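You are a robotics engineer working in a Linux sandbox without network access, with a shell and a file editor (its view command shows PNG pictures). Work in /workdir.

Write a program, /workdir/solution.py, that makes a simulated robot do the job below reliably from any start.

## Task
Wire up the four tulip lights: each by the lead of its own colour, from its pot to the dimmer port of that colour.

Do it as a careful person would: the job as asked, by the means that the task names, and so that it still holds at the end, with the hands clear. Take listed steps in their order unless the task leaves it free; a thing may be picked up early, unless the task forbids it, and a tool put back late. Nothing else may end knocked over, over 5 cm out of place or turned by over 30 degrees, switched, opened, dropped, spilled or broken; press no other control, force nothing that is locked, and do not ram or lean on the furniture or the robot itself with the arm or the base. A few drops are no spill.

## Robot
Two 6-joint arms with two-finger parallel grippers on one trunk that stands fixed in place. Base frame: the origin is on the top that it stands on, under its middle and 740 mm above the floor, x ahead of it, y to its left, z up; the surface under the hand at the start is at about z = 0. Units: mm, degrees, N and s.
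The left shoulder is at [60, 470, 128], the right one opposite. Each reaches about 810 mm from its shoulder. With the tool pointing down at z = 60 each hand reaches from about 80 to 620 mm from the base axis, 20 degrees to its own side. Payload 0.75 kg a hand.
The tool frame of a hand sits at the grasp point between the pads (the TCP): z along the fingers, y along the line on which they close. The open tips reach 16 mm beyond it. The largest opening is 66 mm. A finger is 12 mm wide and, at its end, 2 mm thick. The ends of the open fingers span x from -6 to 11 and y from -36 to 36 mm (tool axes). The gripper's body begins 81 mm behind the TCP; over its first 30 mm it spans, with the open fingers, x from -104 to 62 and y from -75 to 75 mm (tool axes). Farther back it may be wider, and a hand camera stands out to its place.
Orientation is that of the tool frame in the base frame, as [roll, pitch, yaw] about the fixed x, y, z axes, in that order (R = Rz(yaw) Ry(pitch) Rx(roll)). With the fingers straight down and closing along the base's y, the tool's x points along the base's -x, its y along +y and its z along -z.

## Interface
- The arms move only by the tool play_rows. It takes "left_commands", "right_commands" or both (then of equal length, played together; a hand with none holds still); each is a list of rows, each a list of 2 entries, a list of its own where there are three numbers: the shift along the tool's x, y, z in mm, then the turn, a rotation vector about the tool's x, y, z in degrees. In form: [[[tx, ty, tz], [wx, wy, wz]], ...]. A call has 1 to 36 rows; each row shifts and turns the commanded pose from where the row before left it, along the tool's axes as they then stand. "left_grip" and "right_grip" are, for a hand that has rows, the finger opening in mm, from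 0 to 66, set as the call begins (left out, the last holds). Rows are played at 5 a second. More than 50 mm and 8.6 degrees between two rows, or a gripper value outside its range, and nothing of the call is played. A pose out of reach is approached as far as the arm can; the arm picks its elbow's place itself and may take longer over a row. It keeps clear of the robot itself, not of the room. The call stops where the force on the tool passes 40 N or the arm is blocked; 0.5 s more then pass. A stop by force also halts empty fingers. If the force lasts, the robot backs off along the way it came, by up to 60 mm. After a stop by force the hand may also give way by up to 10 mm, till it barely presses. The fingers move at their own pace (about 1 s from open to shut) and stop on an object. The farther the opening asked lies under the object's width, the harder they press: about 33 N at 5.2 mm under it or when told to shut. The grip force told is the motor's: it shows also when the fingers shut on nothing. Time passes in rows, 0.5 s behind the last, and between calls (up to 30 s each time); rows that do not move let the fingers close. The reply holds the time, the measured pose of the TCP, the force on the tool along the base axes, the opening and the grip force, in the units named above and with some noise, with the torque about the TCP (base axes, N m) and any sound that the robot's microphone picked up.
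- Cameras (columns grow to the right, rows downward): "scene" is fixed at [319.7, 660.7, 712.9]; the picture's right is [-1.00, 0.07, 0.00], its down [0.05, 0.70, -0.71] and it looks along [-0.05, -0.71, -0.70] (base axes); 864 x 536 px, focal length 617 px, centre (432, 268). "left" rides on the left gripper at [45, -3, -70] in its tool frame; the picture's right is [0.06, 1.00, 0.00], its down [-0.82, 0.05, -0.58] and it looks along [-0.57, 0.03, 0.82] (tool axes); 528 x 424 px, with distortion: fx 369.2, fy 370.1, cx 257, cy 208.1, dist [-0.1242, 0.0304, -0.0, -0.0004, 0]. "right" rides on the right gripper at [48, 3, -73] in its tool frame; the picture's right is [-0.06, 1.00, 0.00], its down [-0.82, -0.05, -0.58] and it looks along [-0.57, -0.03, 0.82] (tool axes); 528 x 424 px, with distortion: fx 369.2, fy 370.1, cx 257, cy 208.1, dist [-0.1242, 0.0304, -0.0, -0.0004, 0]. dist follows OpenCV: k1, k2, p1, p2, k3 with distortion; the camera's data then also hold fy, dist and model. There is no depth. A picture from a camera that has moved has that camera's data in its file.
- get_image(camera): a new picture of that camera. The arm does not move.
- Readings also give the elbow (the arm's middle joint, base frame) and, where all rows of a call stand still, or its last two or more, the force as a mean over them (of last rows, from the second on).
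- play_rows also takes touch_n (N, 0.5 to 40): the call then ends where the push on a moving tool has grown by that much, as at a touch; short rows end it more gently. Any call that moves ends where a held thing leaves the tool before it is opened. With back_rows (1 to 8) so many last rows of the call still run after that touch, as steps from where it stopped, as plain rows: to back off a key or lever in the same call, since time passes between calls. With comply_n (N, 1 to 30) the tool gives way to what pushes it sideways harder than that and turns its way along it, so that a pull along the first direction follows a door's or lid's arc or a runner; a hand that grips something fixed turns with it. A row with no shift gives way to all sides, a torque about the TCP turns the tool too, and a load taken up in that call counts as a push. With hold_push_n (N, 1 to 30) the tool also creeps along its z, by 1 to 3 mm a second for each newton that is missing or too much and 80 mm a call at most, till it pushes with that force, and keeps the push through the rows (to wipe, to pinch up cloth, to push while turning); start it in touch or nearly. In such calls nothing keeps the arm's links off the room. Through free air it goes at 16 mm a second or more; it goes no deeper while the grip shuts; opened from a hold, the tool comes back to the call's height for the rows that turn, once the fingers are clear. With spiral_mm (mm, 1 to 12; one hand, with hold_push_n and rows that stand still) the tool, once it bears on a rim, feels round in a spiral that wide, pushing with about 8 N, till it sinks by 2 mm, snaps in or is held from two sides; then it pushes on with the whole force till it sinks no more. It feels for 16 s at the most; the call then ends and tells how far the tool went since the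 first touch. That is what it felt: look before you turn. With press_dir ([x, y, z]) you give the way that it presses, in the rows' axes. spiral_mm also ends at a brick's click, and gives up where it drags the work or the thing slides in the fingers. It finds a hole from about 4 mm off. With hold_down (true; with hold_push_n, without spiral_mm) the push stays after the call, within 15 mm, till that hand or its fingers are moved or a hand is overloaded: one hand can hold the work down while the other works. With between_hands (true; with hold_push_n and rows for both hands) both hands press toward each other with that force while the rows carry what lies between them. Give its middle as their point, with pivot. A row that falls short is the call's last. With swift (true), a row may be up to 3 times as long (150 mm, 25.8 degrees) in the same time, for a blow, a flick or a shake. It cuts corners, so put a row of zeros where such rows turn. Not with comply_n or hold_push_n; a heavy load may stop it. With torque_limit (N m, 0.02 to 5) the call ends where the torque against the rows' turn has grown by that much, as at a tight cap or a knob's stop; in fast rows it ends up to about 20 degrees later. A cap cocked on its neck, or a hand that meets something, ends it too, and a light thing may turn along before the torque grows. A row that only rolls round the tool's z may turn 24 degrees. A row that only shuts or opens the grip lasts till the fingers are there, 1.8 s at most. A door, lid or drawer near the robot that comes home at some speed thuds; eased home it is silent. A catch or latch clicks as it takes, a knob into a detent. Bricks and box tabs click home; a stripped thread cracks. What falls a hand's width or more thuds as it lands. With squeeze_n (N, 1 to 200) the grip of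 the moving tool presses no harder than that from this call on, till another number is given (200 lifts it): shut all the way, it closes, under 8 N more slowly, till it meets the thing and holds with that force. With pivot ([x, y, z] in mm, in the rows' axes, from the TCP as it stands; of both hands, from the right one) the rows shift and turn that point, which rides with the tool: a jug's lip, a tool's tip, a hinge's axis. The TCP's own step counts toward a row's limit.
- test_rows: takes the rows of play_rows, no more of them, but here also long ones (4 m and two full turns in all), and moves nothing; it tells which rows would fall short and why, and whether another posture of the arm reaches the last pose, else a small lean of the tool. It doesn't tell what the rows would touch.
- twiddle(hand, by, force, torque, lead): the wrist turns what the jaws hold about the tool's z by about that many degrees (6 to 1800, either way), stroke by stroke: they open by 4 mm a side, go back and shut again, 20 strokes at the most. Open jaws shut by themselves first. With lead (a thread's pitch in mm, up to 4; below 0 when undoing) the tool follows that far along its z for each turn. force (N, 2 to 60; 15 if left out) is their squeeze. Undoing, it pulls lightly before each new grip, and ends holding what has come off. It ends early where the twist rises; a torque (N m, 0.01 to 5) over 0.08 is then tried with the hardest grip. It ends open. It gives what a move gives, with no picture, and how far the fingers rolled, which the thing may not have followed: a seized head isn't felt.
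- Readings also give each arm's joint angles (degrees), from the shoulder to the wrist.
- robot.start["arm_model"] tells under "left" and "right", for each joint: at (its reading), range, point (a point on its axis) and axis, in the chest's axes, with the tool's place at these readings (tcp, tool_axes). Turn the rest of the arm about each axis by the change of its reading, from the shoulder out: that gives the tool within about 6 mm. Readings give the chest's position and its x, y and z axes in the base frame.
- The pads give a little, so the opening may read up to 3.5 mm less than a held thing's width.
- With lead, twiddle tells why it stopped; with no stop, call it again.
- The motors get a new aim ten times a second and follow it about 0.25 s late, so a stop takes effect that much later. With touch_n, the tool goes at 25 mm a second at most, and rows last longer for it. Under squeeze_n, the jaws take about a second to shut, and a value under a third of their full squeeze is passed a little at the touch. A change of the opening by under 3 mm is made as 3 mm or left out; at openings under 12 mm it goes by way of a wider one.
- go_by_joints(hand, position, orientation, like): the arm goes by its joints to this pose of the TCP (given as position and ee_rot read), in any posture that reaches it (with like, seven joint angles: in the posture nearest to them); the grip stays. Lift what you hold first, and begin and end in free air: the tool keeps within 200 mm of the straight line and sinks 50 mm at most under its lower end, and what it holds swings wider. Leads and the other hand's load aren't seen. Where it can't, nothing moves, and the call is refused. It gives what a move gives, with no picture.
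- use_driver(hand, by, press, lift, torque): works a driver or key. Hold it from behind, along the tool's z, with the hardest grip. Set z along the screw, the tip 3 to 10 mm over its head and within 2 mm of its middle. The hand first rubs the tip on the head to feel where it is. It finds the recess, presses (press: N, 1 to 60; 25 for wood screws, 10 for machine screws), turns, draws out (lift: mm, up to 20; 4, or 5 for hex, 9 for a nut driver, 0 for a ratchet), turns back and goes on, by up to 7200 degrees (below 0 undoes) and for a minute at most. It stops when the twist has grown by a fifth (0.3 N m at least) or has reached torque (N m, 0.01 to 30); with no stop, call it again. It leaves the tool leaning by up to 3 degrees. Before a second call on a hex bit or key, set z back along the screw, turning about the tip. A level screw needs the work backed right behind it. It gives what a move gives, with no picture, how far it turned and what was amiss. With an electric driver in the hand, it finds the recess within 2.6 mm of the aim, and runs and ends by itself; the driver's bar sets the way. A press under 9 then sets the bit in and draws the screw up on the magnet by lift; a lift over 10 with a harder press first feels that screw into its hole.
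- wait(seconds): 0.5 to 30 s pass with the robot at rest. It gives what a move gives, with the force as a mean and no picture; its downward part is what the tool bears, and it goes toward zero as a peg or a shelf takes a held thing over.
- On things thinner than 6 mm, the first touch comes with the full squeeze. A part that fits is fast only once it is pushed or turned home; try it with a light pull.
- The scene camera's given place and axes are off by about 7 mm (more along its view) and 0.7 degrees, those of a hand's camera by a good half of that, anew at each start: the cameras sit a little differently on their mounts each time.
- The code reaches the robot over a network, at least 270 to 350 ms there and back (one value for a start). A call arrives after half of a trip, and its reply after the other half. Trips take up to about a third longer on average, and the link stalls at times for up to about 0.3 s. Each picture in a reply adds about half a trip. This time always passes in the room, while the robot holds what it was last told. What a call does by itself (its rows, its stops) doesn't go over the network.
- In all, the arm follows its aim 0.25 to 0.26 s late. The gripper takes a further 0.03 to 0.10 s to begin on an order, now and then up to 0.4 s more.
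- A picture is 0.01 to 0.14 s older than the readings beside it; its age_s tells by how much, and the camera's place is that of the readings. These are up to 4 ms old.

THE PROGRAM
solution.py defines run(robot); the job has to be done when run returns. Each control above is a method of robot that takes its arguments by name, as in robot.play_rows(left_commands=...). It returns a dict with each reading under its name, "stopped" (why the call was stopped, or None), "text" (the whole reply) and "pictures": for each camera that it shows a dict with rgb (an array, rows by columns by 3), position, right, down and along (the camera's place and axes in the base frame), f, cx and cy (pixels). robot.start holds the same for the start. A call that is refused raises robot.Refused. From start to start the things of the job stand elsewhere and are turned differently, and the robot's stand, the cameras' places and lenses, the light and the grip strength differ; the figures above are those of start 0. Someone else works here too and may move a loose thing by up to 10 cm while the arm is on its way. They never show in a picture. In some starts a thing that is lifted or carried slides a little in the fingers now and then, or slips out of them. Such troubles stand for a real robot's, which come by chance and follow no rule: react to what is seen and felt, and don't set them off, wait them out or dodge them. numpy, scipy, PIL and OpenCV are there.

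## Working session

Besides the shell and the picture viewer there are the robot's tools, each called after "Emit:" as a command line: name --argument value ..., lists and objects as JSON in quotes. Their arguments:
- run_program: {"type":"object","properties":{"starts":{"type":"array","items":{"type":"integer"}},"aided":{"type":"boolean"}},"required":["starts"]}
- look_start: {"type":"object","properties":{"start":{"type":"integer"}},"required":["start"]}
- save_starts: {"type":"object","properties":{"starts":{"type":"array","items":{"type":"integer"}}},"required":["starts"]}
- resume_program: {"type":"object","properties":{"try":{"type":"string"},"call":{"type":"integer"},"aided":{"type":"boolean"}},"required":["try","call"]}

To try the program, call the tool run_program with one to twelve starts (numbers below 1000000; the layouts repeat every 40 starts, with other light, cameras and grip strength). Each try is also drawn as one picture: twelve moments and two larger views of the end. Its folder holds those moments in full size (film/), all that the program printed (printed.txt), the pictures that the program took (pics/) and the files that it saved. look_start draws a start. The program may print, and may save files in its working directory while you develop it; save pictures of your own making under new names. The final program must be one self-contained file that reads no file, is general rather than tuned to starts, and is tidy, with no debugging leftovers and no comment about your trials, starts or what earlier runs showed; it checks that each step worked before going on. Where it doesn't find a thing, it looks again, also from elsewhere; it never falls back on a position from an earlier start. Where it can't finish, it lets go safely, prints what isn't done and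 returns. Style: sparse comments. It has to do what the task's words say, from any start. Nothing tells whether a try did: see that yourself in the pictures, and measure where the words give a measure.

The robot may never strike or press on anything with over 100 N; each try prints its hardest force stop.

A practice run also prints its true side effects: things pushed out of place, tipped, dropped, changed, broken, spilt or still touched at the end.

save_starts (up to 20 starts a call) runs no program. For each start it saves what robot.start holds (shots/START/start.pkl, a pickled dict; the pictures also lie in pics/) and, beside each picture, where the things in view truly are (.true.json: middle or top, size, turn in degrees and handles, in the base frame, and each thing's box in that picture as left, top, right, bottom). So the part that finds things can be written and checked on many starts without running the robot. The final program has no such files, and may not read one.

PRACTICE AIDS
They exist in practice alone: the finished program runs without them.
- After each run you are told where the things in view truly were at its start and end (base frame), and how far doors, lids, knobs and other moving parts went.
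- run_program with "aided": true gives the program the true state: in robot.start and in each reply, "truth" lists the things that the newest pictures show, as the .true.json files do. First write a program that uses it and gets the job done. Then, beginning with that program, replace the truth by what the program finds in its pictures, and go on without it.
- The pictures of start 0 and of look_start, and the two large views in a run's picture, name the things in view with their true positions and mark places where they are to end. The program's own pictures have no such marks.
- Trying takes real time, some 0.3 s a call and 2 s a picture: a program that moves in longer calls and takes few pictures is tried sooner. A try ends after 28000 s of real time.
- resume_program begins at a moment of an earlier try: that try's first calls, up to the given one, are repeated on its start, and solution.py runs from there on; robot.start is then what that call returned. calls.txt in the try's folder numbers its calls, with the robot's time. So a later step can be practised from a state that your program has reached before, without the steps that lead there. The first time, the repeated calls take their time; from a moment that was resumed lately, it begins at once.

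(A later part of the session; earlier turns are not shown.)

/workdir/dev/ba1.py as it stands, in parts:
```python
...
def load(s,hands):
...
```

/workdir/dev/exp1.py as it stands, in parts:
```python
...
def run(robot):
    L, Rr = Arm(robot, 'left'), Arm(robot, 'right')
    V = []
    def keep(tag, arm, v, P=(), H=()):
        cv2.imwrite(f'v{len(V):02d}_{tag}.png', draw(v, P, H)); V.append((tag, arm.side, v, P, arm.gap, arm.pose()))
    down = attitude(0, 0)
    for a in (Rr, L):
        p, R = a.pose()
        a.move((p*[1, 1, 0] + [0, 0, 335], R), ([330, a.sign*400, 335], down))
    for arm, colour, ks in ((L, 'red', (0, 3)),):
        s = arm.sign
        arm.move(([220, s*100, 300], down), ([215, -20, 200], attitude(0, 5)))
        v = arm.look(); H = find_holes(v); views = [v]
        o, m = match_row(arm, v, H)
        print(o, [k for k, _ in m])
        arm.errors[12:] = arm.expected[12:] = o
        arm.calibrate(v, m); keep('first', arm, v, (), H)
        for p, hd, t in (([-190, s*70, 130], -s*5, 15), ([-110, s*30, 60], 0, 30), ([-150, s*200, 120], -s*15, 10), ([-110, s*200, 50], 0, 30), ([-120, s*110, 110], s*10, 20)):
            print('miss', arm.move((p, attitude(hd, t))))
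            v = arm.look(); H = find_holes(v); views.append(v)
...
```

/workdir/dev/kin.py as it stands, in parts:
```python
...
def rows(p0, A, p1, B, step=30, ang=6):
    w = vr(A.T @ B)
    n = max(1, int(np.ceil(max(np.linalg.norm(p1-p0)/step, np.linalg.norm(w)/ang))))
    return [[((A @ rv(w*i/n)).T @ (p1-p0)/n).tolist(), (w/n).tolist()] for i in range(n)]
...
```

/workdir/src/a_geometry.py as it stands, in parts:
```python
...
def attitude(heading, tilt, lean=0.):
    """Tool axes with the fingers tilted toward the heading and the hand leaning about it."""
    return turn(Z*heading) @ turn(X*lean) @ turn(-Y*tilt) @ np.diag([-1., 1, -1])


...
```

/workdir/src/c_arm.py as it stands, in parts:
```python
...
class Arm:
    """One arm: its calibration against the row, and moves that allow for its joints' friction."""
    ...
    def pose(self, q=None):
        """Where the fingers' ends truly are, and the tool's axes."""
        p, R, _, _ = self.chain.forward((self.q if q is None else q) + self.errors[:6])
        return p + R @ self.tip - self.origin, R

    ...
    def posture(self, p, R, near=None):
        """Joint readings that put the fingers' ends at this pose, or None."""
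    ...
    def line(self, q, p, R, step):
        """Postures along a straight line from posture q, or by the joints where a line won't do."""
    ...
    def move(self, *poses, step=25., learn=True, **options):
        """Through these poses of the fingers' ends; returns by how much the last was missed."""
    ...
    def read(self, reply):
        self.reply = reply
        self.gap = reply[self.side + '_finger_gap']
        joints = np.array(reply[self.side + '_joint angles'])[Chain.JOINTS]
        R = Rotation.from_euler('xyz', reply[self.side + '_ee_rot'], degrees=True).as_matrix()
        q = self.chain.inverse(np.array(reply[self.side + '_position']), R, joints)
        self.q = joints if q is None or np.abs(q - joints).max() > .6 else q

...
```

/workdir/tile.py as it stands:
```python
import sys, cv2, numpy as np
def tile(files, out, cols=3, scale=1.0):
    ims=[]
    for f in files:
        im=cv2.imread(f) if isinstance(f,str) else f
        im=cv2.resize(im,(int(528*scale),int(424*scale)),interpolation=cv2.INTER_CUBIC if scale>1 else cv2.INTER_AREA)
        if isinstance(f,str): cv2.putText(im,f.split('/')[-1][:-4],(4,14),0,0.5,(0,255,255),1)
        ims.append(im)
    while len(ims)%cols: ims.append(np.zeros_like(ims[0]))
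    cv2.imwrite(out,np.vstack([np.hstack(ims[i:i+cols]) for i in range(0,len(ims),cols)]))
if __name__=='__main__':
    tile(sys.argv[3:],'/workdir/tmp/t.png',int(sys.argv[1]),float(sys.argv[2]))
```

View /workdir/shots/1/pics/000_scene.png

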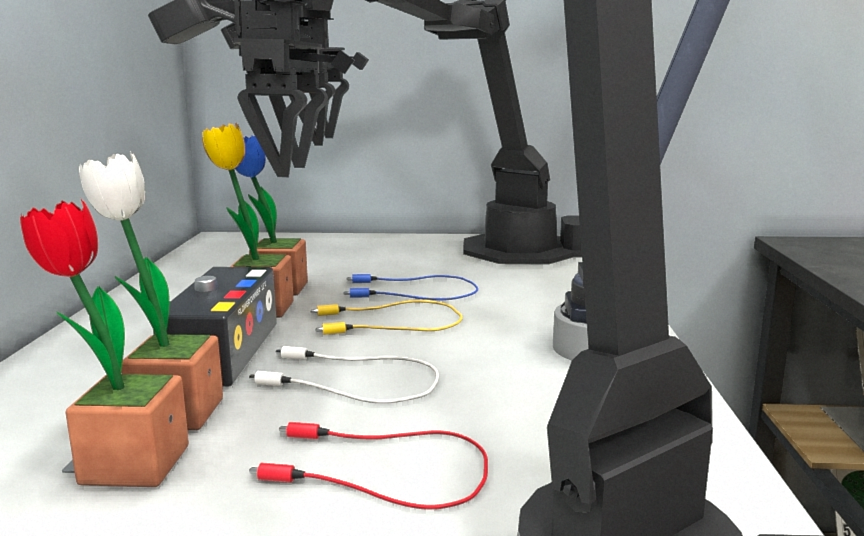

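```bash
cd /workdir; cat > dev/load.py <<'E'
import pickle, sys, numpy as np
np.set_printoptions(precision=2, suppress=True, linewidth=200)
for f in ('a_geometry','b_vision','c_arm','d_row'):
    exec(open(f'/workdir/src/{f}.py').read())
class Fake:
    def __init__(s,n): s.start=pickle.load(open(f'/workdir/shots/{n}/start.pkl','rb'))
E
cat > tmp/a.py <<'E'
exec(open('/workdir/dev/load.py').read())
r=Fake(1)
for side in ('left','right'):
    a=Arm(r,side); print(side,a.pose()[0],a.q)
    p,R=a.pose()
    for z in (250,280,300,320,335):
        print(z,a.posture(p*[1,1,0]+[0,0,z],R), a.posture(np.array([330,a.sign*400,z]),attitude(0,0)), a.posture(np.array([330,a.sign*400,z]),attitude(0,30)))
import glob
for n in range(40):
    s=Fake(n).start
    print(n,s['left_position'],s['right_position'],s['left_ee_rot'],s['right_ee_rot'],s['right_elbow'])
E
python3 tmp/a.py; python3 -c "
import pickle;print(pickle.load(open('/workdir/tmp/rows.pkl','rb')))"
```

```text
left [312.28 160.25 234.73] [50.39  9.16 73.91  0.03 97.61 50.29]
250 [ 50.39   9.64  70.3    0.03 100.73  50.29] [ 14.3  -14.13  97.87   0.01  96.31  14.26] [ 22.9  -34.14 118.49 -12.08  68.13  24.62]
280 [ 50.39  11.22  62.22   0.03 107.24  50.3 ] [ 14.3  -13.23  91.2    0.01 102.07  14.26] [ 22.9  -33.3  112.19 -11.69  73.47  23.43]
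300 [ 50.39  12.86  55.84   0.03 111.97  50.3 ] [ 14.3  -12.31  86.36   0.01 105.98  14.26] [ 22.9  -32.45 107.75 -11.5   76.99  22.68]
320 [ 50.39  15.19  48.23   0.03 117.26  50.3 ] [ 14.3  -11.1   81.15   0.01 109.99  14.26] [ 22.9  -31.39 103.1  -11.36  80.51  21.95]
335 None [ 14.3   -9.98  76.94   0.01 113.08  14.26] [ 22.9  -30.44  99.46 -11.28  83.15  21.42]
right [ 334.97 -103.69  233.63] [ 52.73  22.83  53.99   0.02 103.97  52.57]
250 [ 52.73  24.07  48.76   0.02 107.96  52.57] [ 14.35 -14.12  97.84   0.01  96.31  14.3 ] None
280 [ 52.73  28.07  35.95   0.02 116.77  52.57] [ 14.35 -13.22  91.18   0.01 102.08  14.3 ] None
300 None [ 14.35 -12.29  86.34   0.01 105.99  14.31] None
320 None [ 14.35 -11.08  81.13   0.01 109.99  14.31] None
335 None [ 14.35  -9.97  76.92   0.01 113.08  14.31] [ 22.98 -30.42  99.43 -11.32  83.17  21.49]
0 [321.2, 150.4, 250.6] [345.9, -76.9, 250.1] [179.4, -0.5, 179.9] [-179.4, -0.5, -179.9] [180.0, -305.3, 356.1]
1 [316.2, 160.3, 251.2] [338.9, -103.4, 250.1] [179.5, -0.4, 179.9] [-179.4, -0.5, -179.9] [164.0, -334.1, 381.0]
2 [330.4, 129.5, 250.7] [324.7, -140.8, 251.1] [179.5, -0.4, 179.9] [-179.5, -0.4, -179.9] [140.9, -369.9, 406.1]
3 [313.8, 165.4, 251.8] [341.4, -94.1, 250.1] [179.6, -0.2, 180.0] [-179.4, -0.4, -179.9] [169.0, -324.0, 374.1]
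4 [351.7, 227.4, 251.8] [345.1, -79.7, 250.4] [179.6, -0.5, 180.0] [-179.4, -0.5, -179.9] [177.9, -309.0, 360.0]
5 [331.7, 124.8, 250.7] [307.8, -175.0, 252.0] [179.4, -0.5, -180.0] [-179.7, -0.3, -179.9] [117.0, -402.0, 420.9]
6 [340.3, 99.6, 249.7] [315.1, -162.0, 293.6] [179.5, -0.5, 179.9] [-179.5, -0.5, -179.9] [133.0, -382.9, 411.9]
7 [312.9, 166.9, 251.4] [346.7, -74.2, 249.8] [179.5, -0.4, -179.9] [-179.4, -0.4, -179.9] [182.0, -301.9, 353.1]
8 [342.9, 92.0, 249.7] [299.9, -188.5, 251.6] [179.3, -0.5, 179.9] [-179.6, -0.4, -179.9] [107.0, -413.9, 425.2]
9 [277.4, 86.9, 284.6] [350.6, -227.7, 251.5] [179.4, -0.3, -180.0] [-179.5, -0.5, -179.9] [122.9, -417.2, 423.0]
10 [342.9, 90.3, 250.4] [310.4, -170.2, 251.3] [179.4, -0.4, 179.9] [-179.4, -0.4, -179.9] [121.1, -397.2, 418.9]
11 [332.8, 121.5, 250.4] [328.0, -132.3, 250.8] [179.4, -0.3, -180.0] [-179.5, -0.6, -179.9] [146.1, -362.1, 400.9]
12 [319.1, 154.1, 251.6] [347.7, -69.1, 249.8] [179.6, -0.4, 180.0] [-179.3, -0.5, -179.9] [185.0, -295.0, 345.9]
13 [342.8, 91.4, 249.9] [316.2, -159.7, 252.2] [179.3, -0.4, -180.0] [-179.7, -0.4, -180.0] [127.9, -388.1, 415.0]
14 [289.3, 20.6, 250.1] [271.9, -227.3, 314.3] [179.4, -0.3, 179.8] [-179.6, -0.3, -180.0] [82.9, -443.0, 432.0]
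15 [316.2, 160.0, 251.3] [340.2, -99.8, 249.9] [179.5, -0.4, -179.9] [-179.3, -0.5, -179.9] [166.2, -330.1, 377.8]
16 [334.5, 117.1, 250.7] [351.3, -227.6, 251.9] [179.4, -0.4, 179.9] [-179.6, -0.5, -179.9] [124.0, -417.0, 422.0]
17 [347.5, 71.9, 249.9] [282.4, -213.7, 307.5] [179.3, -0.4, 179.9] [-179.5, -0.5, -179.9] [93.9, -431.0, 429.0]
18 [300.5, 470.4, 325.5] [280.2, -311.5, 364.4] [179.9, -0.4, 179.9] [-179.8, -0.2, -179.9] [62.0, -469.1, 434.2]
19 [317.6, 157.5, 251.1] [332.7, -121.0, 250.6] [179.4, -0.4, 179.9] [-179.4, -0.4, -179.8] [152.9, -351.1, 394.0]
20 [347.4, 232.5, 252.1] [343.6, -86.2, 249.6] [179.7, -0.5, 180.0] [-179.3, -0.5, -179.9] [174.0, -314.9, 366.2]
21 [317.5, 158.7, 285.8] [343.3, -88.6, 249.5] [179.5, -0.4, -179.9] [-179.4, -0.5, -180.0] [172.8, -317.9, 369.0]
22 [343.2, 88.4, 250.1] [302.8, -184.4, 284.1] [179.3, -0.5, -180.0] [-179.6, -0.4, -179.8] [113.9, -407.0, 421.9]
23 [322.0, 149.2, 250.5] [347.1, -72.3, 250.4] [179.4, -0.4, -180.0] [-179.4, -0.4, -179.9] [183.1, -299.9, 349.9]
24 [339.7, 101.7, 250.6] [326.2, -138.9, 251.2] [179.4, -0.4, 180.0] [-179.5, -0.4, -179.9] [142.1, -368.2, 404.9]
25 [337.6, 108.7, 250.2] [352.2, -225.4, 252.1] [179.4, -0.5, -180.0] [-179.7, -0.5, -179.9] [125.1, -415.9, 421.9]
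26 [279.5, 78.3, 289.7] [329.5, -130.9, 250.6] [179.4, -0.3, -180.0] [-179.4, -0.4, -179.9] [147.1, -360.9, 399.9]
27 [395.7, 470.6, 246.8] [376.5, -430.6, 252.7] [-179.9, -0.6, -180.0] [-179.9, -0.4, -179.9] [81.1, -466.9, 432.9]
28 [350.4, 57.1, 249.7] [374.3, -281.9, 252.0] [179.3, -0.4, -180.0] [-179.7, -0.5, 180.0] [120.1, -434.1, 426.0]
29 [344.1, 85.3, 249.8] [302.5, -184.2, 251.6] [179.4, -0.4, 179.9] [-179.5, -0.4, 180.0] [111.0, -409.8, 423.9]
30 [289.3, 27.4, 249.4] [349.8, -300.0, 290.6] [179.2, -0.4, -179.9] [-179.9, -0.4, -179.9] [98.0, -448.1, 431.0]
31 [312.9, 167.1, 251.5] [338.1, -106.3, 250.3] [179.4, -0.4, -180.0] [-179.4, -0.4, 180.0] [162.0, -337.0, 384.0]
32 [280.5, 74.7, 283.6] [302.9, -184.0, 251.7] [179.4, -0.3, 179.9] [-179.5, -0.3, 179.8] [111.0, -410.1, 424.0]
33 [325.9, 139.8, 250.3] [322.5, -146.8, 251.0] [179.4, -0.5, -180.0] [-179.4, -0.4, -179.9] [137.0, -375.0, 408.9]
34 [289.1, 26.2, 249.7] [340.0, -243.5, 252.2] [179.3, -0.3, 179.9] [-179.6, -0.4, -179.9] [109.0, -429.8, 427.0]
35 [318.8, 154.0, 251.0] [273.0, -97.5, 289.0] [179.4, -0.4, -180.0] [-179.5, -0.2, 180.0] [132.0, -344.0, 397.1]
36 [270.1, 107.0, 286.2] [300.9, -186.9, 275.6] [179.4, -0.3, 179.9] [-179.5, -0.2, -179.9] [110.1, -410.9, 424.1]
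37 [323.4, 144.8, 250.8] [305.8, -179.5, 251.7] [179.4, -0.5, -180.0] [-179.5, -0.3, -179.9] [114.0, -406.1, 421.9]
38 [320.4, 151.1, 250.8] [331.0, -127.1, 251.1] [179.4, -0.5, -180.0] [-179.5, -0.4, -179.8] [148.9, -357.0, 397.9]
39 [287.8, 38.2, 249.8] [315.6, -274.6, 331.8] [179.3, -0.4, 180.0] [-179.8, -0.5, -179.8] [93.0, -444.9, 430.8]
{0: (np.float64(456.0), np.float64(14.0), 0), 1: (np.float64(408.0), np.float64(-8.0), 0), 2: (np.float64(404.0), np.float64(-36.0), 0), 3: (np.float64(508.0), np.float64(-150.0), 0), 4: (np.float64(400.0), np.float64(30.0), 0), 5: (np.float64(410.0), np.float64(-46.0), 0), 6: (np.float64(460.0), np.float64(-38.0), 0), 7: (np.float64(416.0), np.float64(2.0), 0), 8: (np.float64(396.0), np.float64(-36.0), 0), 9: (np.float64(410.0), np.float64(-12.0), 0), 10: (np.float64(458.0), np.float64(-16.0), 0), 11: (np.float64(456.0), np.float64(-26.0), 0), 12: (np.float64(354.0), np.float64(34.0), 0), 13: (np.float64(398.0), np.float64(-34.0), 0), 14: (np.float64(358.0), np.float64(-72.0), 0), 15: (np.float64(472.0), np.float64(16.0), 0), 16: (np.float64(408.0), np.float64(-40.0), 0), 17: (np.float64(446.0), np.float64(-72.0), 0), 18: (np.float64(346.0), np.float64(-116.0), 0), 19: (np.float64(464.0), np.float64(8.0), 0), 20: (np.float64(396.0), np.float64(32.0), 0), 21: (np.float64(368.0), np.float64(12.0), 0), 22: (np.float64(450.0), np.float64(-70.0), 0), 23: (np.float64(384.0), np.float64(34.0), 0), 24: (np.float64(458.0), np.float64(-34.0), 0), 25: (np.float64(390.0), np.float64(-20.0), 0), 26: (np.float64(382.0), np.float64(6.0), 0), 27: (np.float64(324.0), np.float64(-130.0), 0), 28: (np.float64(418.0), np.float64(-78.0), 0), 29: (np.float64(364.0), np.float64(-16.0), 0), 30: (np.float64(444.0), np.float64(-94.0), 0), 31: (np.float64(440.0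), np.float64(26.0), 0), 32: (np.float64(398.0), np.float64(-8.0), 0), 33: (np.float64(452.0), np.float64(-22.0), 0), 34: (np.float64(380.0), np.float64(-52.0), 0), 35: (np.float64(446.0), np.float64(30.0), 0), 36: (np.float64(412.0), np.float64(-16.0), 0), 37: (np.float64(394.0), np.float64(-28.0), 0), 38: (np.float64(396.0), np.float64(48.0), 0), 39: (np.float64(396.0), np.float64(-82.0), 0)}
```

```bash
cd /workdir; python3 - <<'E'
s=open('dev/exp1.py').read()
s=s.replace("a.move((p*[1, 1, 0] + [0, 0, 335], R), ([330, a.sign*400, 335], down))","a.move(([min(p[0], 300), p[1], p[2]], R), ([320, a.sign*400, 290], down))")
s=s.replace("([220, s*100, 300], down), ([215, -20, 200], attitude(0, 5))","([220, s*100, 260], down), ([215, -20, 200], attitude(0, 5))")
open('dev/exp1.py','w').write(s)
E
cat > tmp/a.py <<'E'
exec(open('/workdir/dev/load.py').read())
rows=pickle.load(open('/workdir/tmp/rows.pkl','rb'))
down=attitude(0,0)
for n in range(40):
    r=Fake(n)
    for side in ('left','right'):
        a=Arm(r,side); s=a.sign
        p,R=a.pose()
        path=[a.q]
        try:
            for P,R in (([min(p[0], 300), p[1], p[2]], R), ([320, a.sign*400, 290], down),([220, s*100, 260], down), ([215, -20, 200], attitude(0, 5))):
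                path+=a.line(path[-1],np.array(P,float),R,25)
            a.errors[12:14]=rows[n][:2]
            for P, hd, t in (([-190, s*70, 130], -s*5, 15), ([-110, s*30, 60], 0, 30), ([-150, s*200, 120], -s*15, 10), ([-110, s*200, 50], 0, 30), ([-120, s*110, 110], s*10, 20)):
                path+=a.line(path[-1],np.array(P,float),attitude(hd,t),25)
        except Stopped as e: print(n,side,e,P)
E
python3 tmp/a.py; cat src/a_geometry.py src/b_vision.py src/c_arm.py src/d_row.py dev/exp1.py > solution.py
```

```text
3 left out of reach [-190, 70, 130]
14 left out of reach [np.float64(285.10550027602375), np.float64(20.79123791699546), np.float64(233.724305778831)]
30 left out of reach [np.float64(284.98782174853966), np.float64(27.723226304656233), np.float64(232.62911174085852)]
34 left out of reach [np.float64(285.1061557642121), np.float64(26.30992544647803), np.float64(233.22437040110373)]
```

Emit:
run_program --starts '[1]'

```text
start 1: the program crashed; ended at 103 s after 70 calls; force stops 1, the hardest at 40 N; side effects: none; picture: runs/007_start1/film.png
truly, at the start (base frame, mm): red lead middle [196.0, 272.0, 3.0]; red plug middle [308.0, 297.0, 7.0], turned -95.0 degrees; red plug middle [301.0, 225.0, 7.0], turned -95.0 degrees; white lead middle [249.0, 95.0, 3.0]; white plug middle [362.0, 115.0, 7.0], turned -98.0 degrees; white plug middle [351.0, 44.0, 7.0], turned -98.0 degrees; yellow lead middle [227.0, -104.0, 3.0]; yellow plug middle [320.0, -38.0, 7.0], turned -73.0 degrees; yellow plug middle [341.0, -107.0, 7.0], turned -73.0 degrees; blue lead middle [205.0, -231.0, 3.0]; blue plug middle [309.0, -184.0, 7.0], turned -84.0 degrees; blue plug middle [317.0, -255.0, 7.0], turned -84.0 degrees
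truly, at the end (base frame, mm): red lead middle [253.0, 329.0, 3.0]; red plug middle [364.0, 296.0, 7.0], turned -123.0 degrees; red plug middle [308.0, 222.0, 7.0], turned -134.0 degrees; white lead middle [249.0, 95.0, 3.0]; white plug middle [362.0, 115.0, 7.0], turned -98.0 degrees; white plug middle [351.0, 44.0, 7.0], turned -98.0 degrees; yellow lead middle [227.0, -104.0, 3.0]; yellow plug middle [341.0, -107.0, 7.0], turned -73.0 degrees; blue lead middle [205.0, -231.0, 3.0]; blue plug middle [309.0, -184.0, 7.0], turned -84.0 degrees; blue plug middle [317.0, -255.0, 7.0], turned -84.0 degrees
 angles: [13.1, -15.9, 0.0, 90.1, 1.2, 104.3, 13.3]
right_elbow: [36.0, -475.9, 433.0]
left joints allow a turn about the tool's z of: [230.0, -110.0]
the left tool went since the first touch: [16.4, -4.0, 14.4]
chest position: [0.1, -0.1, 128.0]
chest axes: [[1.0, -0.0001, 0.0], [0.0001, 1.0, 0.0], [0.0, 0.0, 1.0]]
stops so far: 1, the hardest at 40 N
stopped in row 10 (left hand): the force on the tool passed its limit at 40 N (the readings are from after the stop); the commanded pose is now the measured one
moved [20.59 -2.49  7.05]
 held [-2.26  0.15 -1.41] 0.3278986797198229 -5.041076940979896 0.02532539035257153 tip [18.97 -1.17  4.55]
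time_s: 85.1
left_position: [389.4, 281.6, 63.2]
left_ee_rot: [-179.6, 26.4, -178.8]
left_ft_force: [-2.0, 0.3, -0.8]
left_mean force: [-1.17, 0.18, -0.11]
left_torque: [-0.01, -0.08, -0.04]
left_finger_gap: 27.6
left_grasp_force: 0.1
left_joint angles: [38.2, 1.8, 0.0, 126.0, -29.2, 34.5, 60.9]
left_elbow: [114.1, 427.0, 426.0]
right_position: [321.4, -404.6, 314.9]
right_ee_rot: [178.5, 1.3, -179.9]
right_ft_force: [1.5, -0.5, 2.0]
right_mean force: [1.14, 0.08, 1.11]
right_torque: [-0.01, 0.06, -0.02]
right_finger_gap: 66.0
right_grasp_force: 0.0
right_joint angles: [13.2, -15.9, 0.0, 90.1, 1.2, 104.3, 13.3]
right_elbow: [36.0, -475.9, 433.0]
left joints allow a turn about the tool's z of: [230.0, -110.0]
chest position: [0.1, -0.1, 128.0]
chest axes: [[1.0, 0.0, 0.0], [0.0, 1.0, 0.0], [0.0, 0.0, 1.0]]
stops so far: 1, the hardest at 40 N
plug [309.29 223.01   6.08] -42.8883378460082
plug [308.97 224.21   5.69] -43.96516166776718 -1.276706316382073 0.49705418215389013
plug [309.06 224.28   5.71] -43.821996019899785 -1.2755320762207272 0.5494865638675506
miss [ 0.19 -0.32 -1.6 ] [-0.27 -0.03  0.21]
Traceback (most recent call last):
  File "solution.py", line 658, in run
    print('miss', arm.move((g, R), step=4), arm.reply['left_ft_force'], arm.settle(g, R, .7, 2), arm.reply['left_ft_force'])
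                  ~~~~~~~~^^^^^^^^^^^^^^^^
  File "solution.py", line 524, in move
    path += self.line(path[-1], np.asarray(p, float), R, step)
            ~~~~~~~~~^^^^^^^^^^^^^^^^^^^^^^^^^^^^^^^^^^^^^^^^^
  File "solution.py", line 515, in line
    raise Stopped('out of reach')
<run_path>.Stopped: out of reach
```

```bash
cd /workdir/runs/007_start1; grep -v "^right_\|^chest\|allow a turn" printed.txt | head -90; ls . pics | head -80
```

```text
[381.48  23.76   0.  ] [np.int64(3), np.int64(2), np.int64(4), np.int64(5), np.int64(6)]
miss [-0.33 -1.23 -4.12]
{3: array([-1.03,  1.33]), 2: array([-0.86,  1.42]), 4: array([-1.03,  1.26]), 5: array([-1.07,  1.21]), 0: array([-0.62,  1.53]), 1: array([-0.68,  1.36])}
[  0.21   0.08  -0.22  -1.86   0.09   0.76   0.42   1.58   0.11  -0.03  -0.    -0.02 400.24  31.11  -1.7 ]
miss [-4.6   2.14  0.33]
{3: array([-0.51, -1.46]), 2: array([ 0.22, -1.58]), 4: array([-1.32, -1.54])}
[  0.46   0.17  -0.04  -2.02  -0.26   1.04   0.92   2.76  -0.81  -0.08   0.04  -0.   399.76  30.33  -1.1 ]
miss [ 1.54 -0.83  1.38]
{2: array([0.42, 0.65]), 1: array([-0.14,  0.73]), 0: array([-0.6 ,  0.88])}
[  0.49   0.14  -0.03  -1.95  -0.36   1.06   1.85   3.42  -0.32  -0.11   0.19   0.09 400.1   31.26  -0.64]
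miss [ 2.45 -0.42  2.01]
{0: array([ 0.21, -0.11]), 1: array([-0.39, -0.1 ])}
[  0.45   0.15  -0.    -1.98  -0.41   1.06   2.29   3.81  -0.26  -0.08   0.2    0.09 400.71  31.9   -0.69]
miss [-2.71 -1.16 -0.98]
{2: array([0.33, 0.12]), 1: array([0.42, 0.12])}
[  0.49   0.16   0.06  -2.01  -0.51   1.11   1.98   3.87   0.5   -0.11   0.22   0.11 401.28  31.29  -1.19]
fingers True [ -2.52 -19.81  98.43] [ 3.96 -0.06 17.29]
[  0.49   0.15   0.05  -2.01  -0.49   1.1    2.04   4.21   0.17  -0.09   0.21   0.1  401.16  31.38  -0.77] [ 3.91 -0.02 16.84]
plug [309.9  298.07   6.  ] -4.635406153349919
plug [309.87 298.22   5.64] -5.418895085095556 -4.01808163222863 0.6599120175960898
plug [310.34 298.18   5.64] -5.592353534561255 -3.9449636866120996 0.74955183742637
miss [-1.04 -0.66  1.11] [-0.24  0.12 -0.25]
miss [-0.64  0.47  0.42] [-1.4, -2.6, 6.4] [ 1.78 -0.24  1.39] [8.6, -7.7, -4.6]
time_s: 47.0
left_position: [306.0, 302.8, 20.3]
left_ee_rot: [-179.8, 30.1, 175.8]
left_ft_force: [7.4, -7.7, -0.5]
left_mean force: [7.97, -7.19, -2.45]
left_torque: [0.17, 0.0, 0.16]
left_finger_gap: 12.3
left_grasp_force: 33.2
left_joint angles: [47.4, -4.7, 0.0, 147.4, -55.6, 24.3, 92.1]
left_elbow: [83.0, 445.1, 432.0]
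d 25 miss [-0.81 -0.87 -0.24] [-0.65 -0.84 -0.06] 12.3
 held [-0.92  0.11  2.3 ] [ 0.18 -0.08 -2.03] 0.2095701532785199 0.7683143048348515 0.8682228890751411 tip [-22.4   -0.57  -3.36] {0: array([-1.33,  0.11])}
d 12 miss [-0.8   1.08 -0.22] [ 0.48  0.73 -0.38] 12.3
 held [-0.88  0.1   2.24] [ 0.18 -0.08 -2.03] 0.108850337127393 0.9517022195026632 0.8777077057151317 tip [-8.72  0.85 -3.48] {0: array([-1.08,  0.58])}
d 4 miss [-2.1  -0.84 -1.03] [ 0.13  1.45 -0.73] 12.3
 held [-0.84  0.11  2.13] [ 0.18 -0.08 -2.03] 0.3883247223041053 0.8288620438227543 0.8585706459812087 tip [-1.02  1.45 -3.94] {}
time_s: 83.1
left_position: [390.3, 282.2, 63.5]
left_ee_rot: [-179.4, 26.6, -178.1]
left_ft_force: [1.8, -0.3, 2.1]
left_mean force: [-18.64, 2.08, 0.24]
left_torque: [-0.13, 0.1, -0.01]
left_finger_gap: 12.6
left_grasp_force: 33.0
left_joint angles: [38.1, 1.8, 0.0, 126.0, -29.6, 34.5, 61.8]
left_elbow: [114.0, 428.1, 426.0]
the left tool went since the first touch: [16.4, -4.0, 14.4]
stops so far: 1, the hardest at 40 N
stopped in row 10 (left hand): the force on the tool passed its limit at 40 N (the readings are from after the stop); the commanded pose is now the measured one
moved [20.59 -2.49  7.05]
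 held [-2.26  0.15 -1.41] 0.3278986797198229 -5.041076940979896 0.02532539035257153 tip [18.97 -1.17  4.55]
time_s: 85.1
left_position: [389.4, 281.6, 63.2]
left_ee_rot: [-179.6, 26.4, -178.8]
left_ft_force: [-2.0, 0.3, -0.8]
left_mean force: [-1.17, 0.18, -0.11]
left_torque: [-0.01, -0.08, -0.04]
left_finger_gap: 27.6
left_grasp_force: 0.1
left_joint angles: [38.2, 1.8, 0.0, 126.0, -29.2, 34.5, 60.9]
left_elbow: [114.1, 427.0, 426.0]
stops so far: 1, the hardest at 40 N
plug [309.29 223.01   6.08] -42.8883378460082
plug [308.97 224.21   5.69] -43.96516166776718 -1.276706316382073 0.49705418215389013
plug [309.06 224.28   5.71] -43.821996019899785 -1.2755320762207272 0.5494865638675506
miss [ 0.19 -0.32 -1.6 ] [-0.27 -0.03  0.21]
Traceback (most recent call last):
  File "solution.py", line 658, in run
    print('miss', arm.move((g, R), step=4), arm.reply['left_ft_force'], arm.settle(g, R, .7, 2), arm.reply['left_ft_force'])
                  ~~~~~~~~^^^^^^^^^^^^^^^^
  File "solution.py", line 524, in move
    path += self.line(path[-1], np.asarray(p, float), R, step)
            ~~~~~~~~~^^^^^^^^^^^^^^^^^^^^^^^^^^^^^^^^^^^^^^^^^
  File "solution.py", line 515, in line
    raise Stopped('out of reach')
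<run_path>.Stopped: out of reach
.:
calls.txt
film
film.png
pics
printed.txt
solution.py
v00_first.png
v01_cal.png
v02_cal.png
v03_cal.png
v04_cal.png
v05_cal.png
v06_survey.png
v07_hover.png
v08_hover.png
v09_pre.png
v10_down.png
v11_shut.png
v12_app.png
v13_app.png
v14_app.png
v15_in.png
v16_open.png
v17_back.png
v18_survey.png
v19_hover.png
v20_hover.png
v21_pre.png
views.pkl

pics:
000_left.json
000_left.png
000_right.json
000_right.png
000_scene.json
000_scene.png
005_left.json
005_left.png
008_left.json
008_left.png
010_left.json
010_left.png
013_left.json
013_left.png
015_left.json
015_left.png
017_left.json
017_left.png
020_left.json
020_left.png
023_left.json
023_left.png
025_left.json
025_left.png
031_left.json
031_left.png
036_left.json
036_left.png
038_left.json
038_left.png
048_left.json
048_left.png
055_left.json
055_left.png
062_left.json
062_left.png
063_scene.json
063_scene.png
066_left.json
066_left.png
068_left.json
068_left.png
070_left.json
070_left.png
071_scene.json
071_scene.png
073_left.json
073_left.png
```

View /workdir/runs/007_start1/film.png

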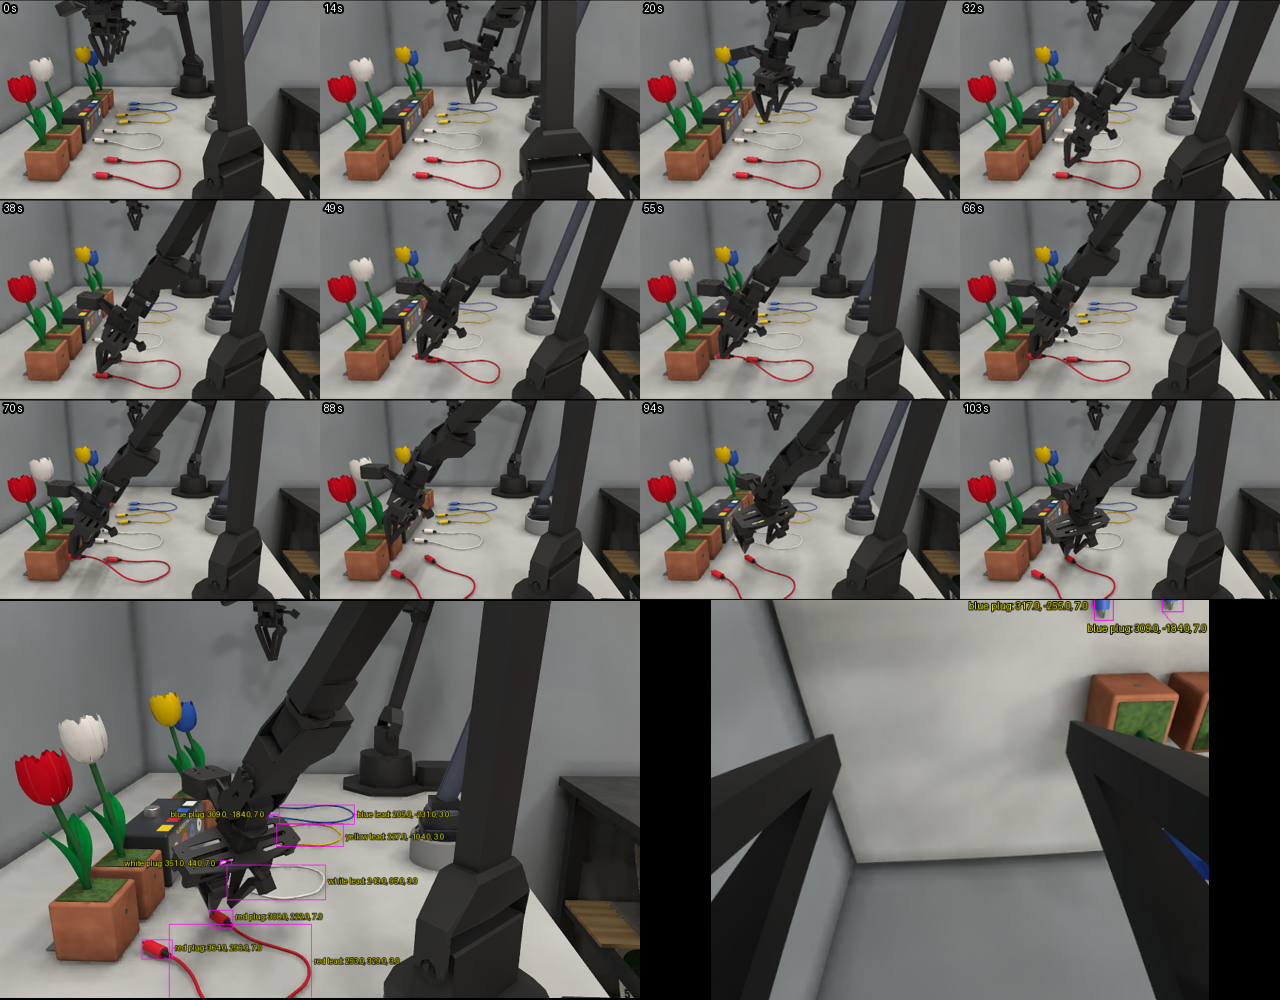

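```bash
cd /workdir/runs/007_start1; python3 ../../tile.py 3 1.2 v08_hover.png v09_pre.png v10_down.png v11_shut.png v12_app.png v13_app.png v14_app.png v15_in.png v16_open.png
```

```text
(no output)
```

View /workdir/tmp/t.png

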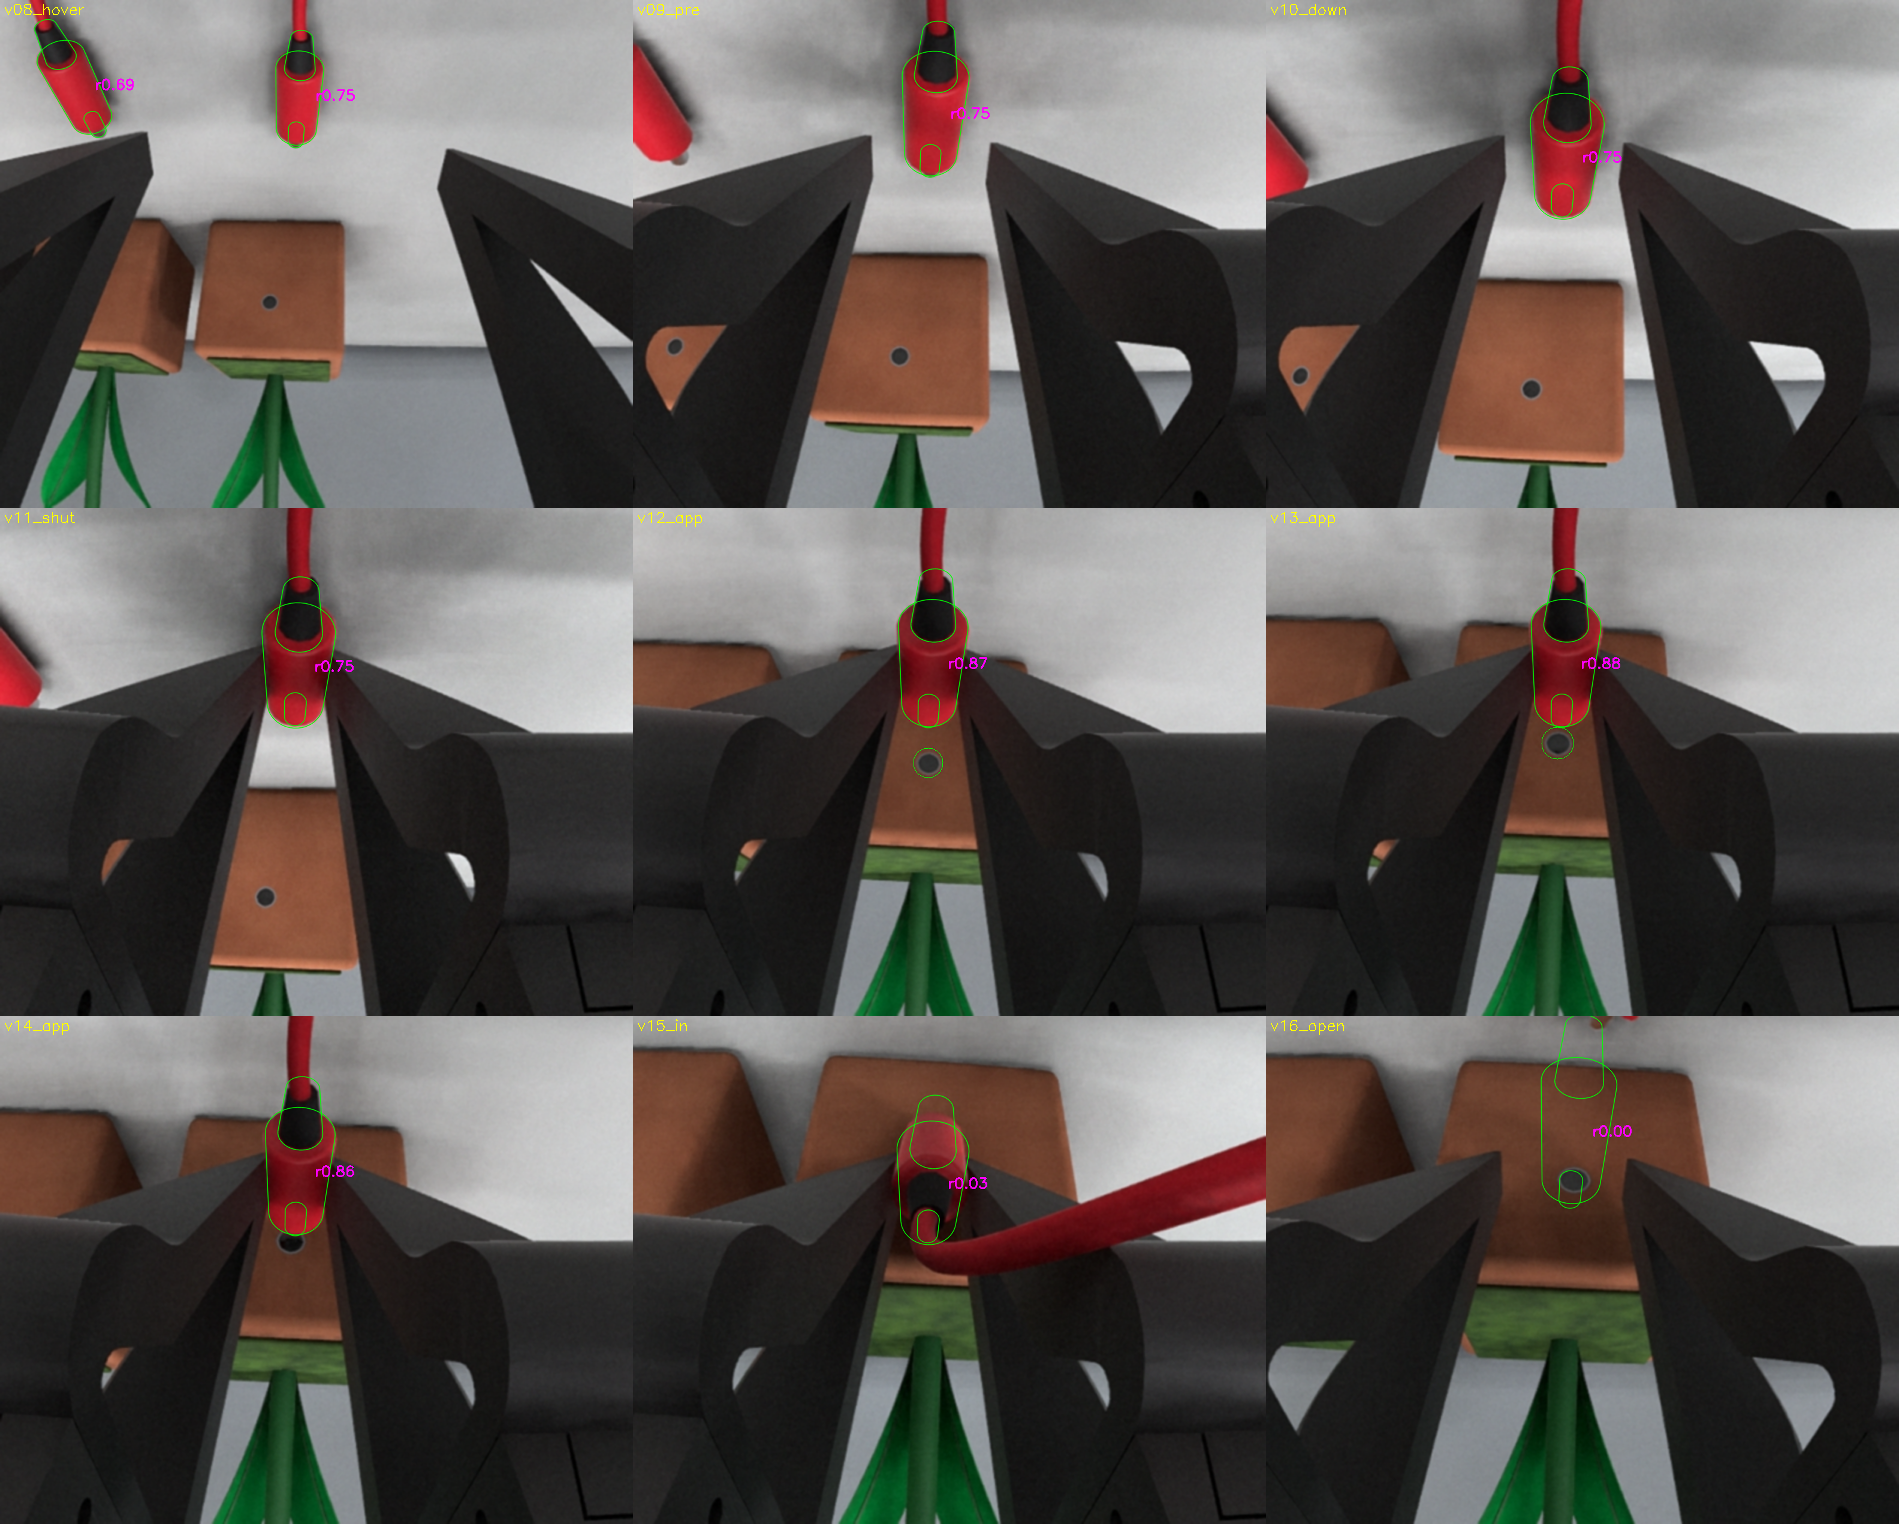

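```bash
cd /workdir/runs/007_start1; cat calls.txt | cut -c1-150 | sed -n 15,75p; python3 - <<'E'
import cv2,numpy as np
o=[]
for f,x0,y0 in (('025_left',180,10),('031_left',180,10),('036_left',180,40),('048_left',180,40),('025_left',0,0),('070_left',150,0),('073_left',170,0),('023_left',170,0)):
    im=cv2.imread(f'pics/{f}.png')[y0:y0+160,x0:x0+140]
    o.append(cv2.resize(im,None,fx=3.5,fy=3.5,interpolation=cv2.INTER_CUBIC))
cv2.imwrite('/workdir/tmp/t.png',np.vstack([np.hstack(o[:4]),np.hstack(o[4:])]))
E
```

```text
15 26.7 s play_rows
16 27.0 s get_image
17 32.5 s play_rows
18 32.8 s get_image
19 34.4 s play_rows
20 34.7 s get_image
21 36.9 s play_rows
22 38.0 s play_rows
23 39.0 s play_rows
24 40.1 s play_rows
25 40.4 s get_image
26 42.3 s play_rows
27 43.5 s play_rows
28 44.6 s play_rows
29 44.9 s get_image
30 47.0 s play_rows
31 47.3 s get_image
32 49.4 s play_rows
33 50.8 s play_rows
34 52.7 s play_rows
35 53.7 s play_rows
36 54.8 s play_rows
37 55.8 s play_rows
38 56.9 s play_rows
39 57.2 s get_image
40 58.9 s play_rows
41 59.9 s play_rows
42 61.0 s play_rows
43 62.1 s play_rows
44 63.1 s play_rows
45 63.4 s get_image
46 64.9 s play_rows
47 65.9 s play_rows
48 67.0 s play_rows
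49 68.1 s play_rows
50 69.2 s play_rows
51 69.5 s get_image
52 70.1 s get_image
53 83.1 s play_rows
54 83.4 s get_image
55 85.1 s play_rows
56 85.5 s get_image
57 87.3 s play_rows
58 87.7 s get_image
59 88.3 s get_image
60 91.2 s play_rows
61 91.5 s get_image
62 94.3 s play_rows
63 94.7 s get_image
64 96.3 s play_rows
65 96.7 s get_image
66 99.2 s play_rows
67 100.2 s play_rows
68 101.3 s play_rows
69 102.5 s play_rows
70 102.8 s get_image
```

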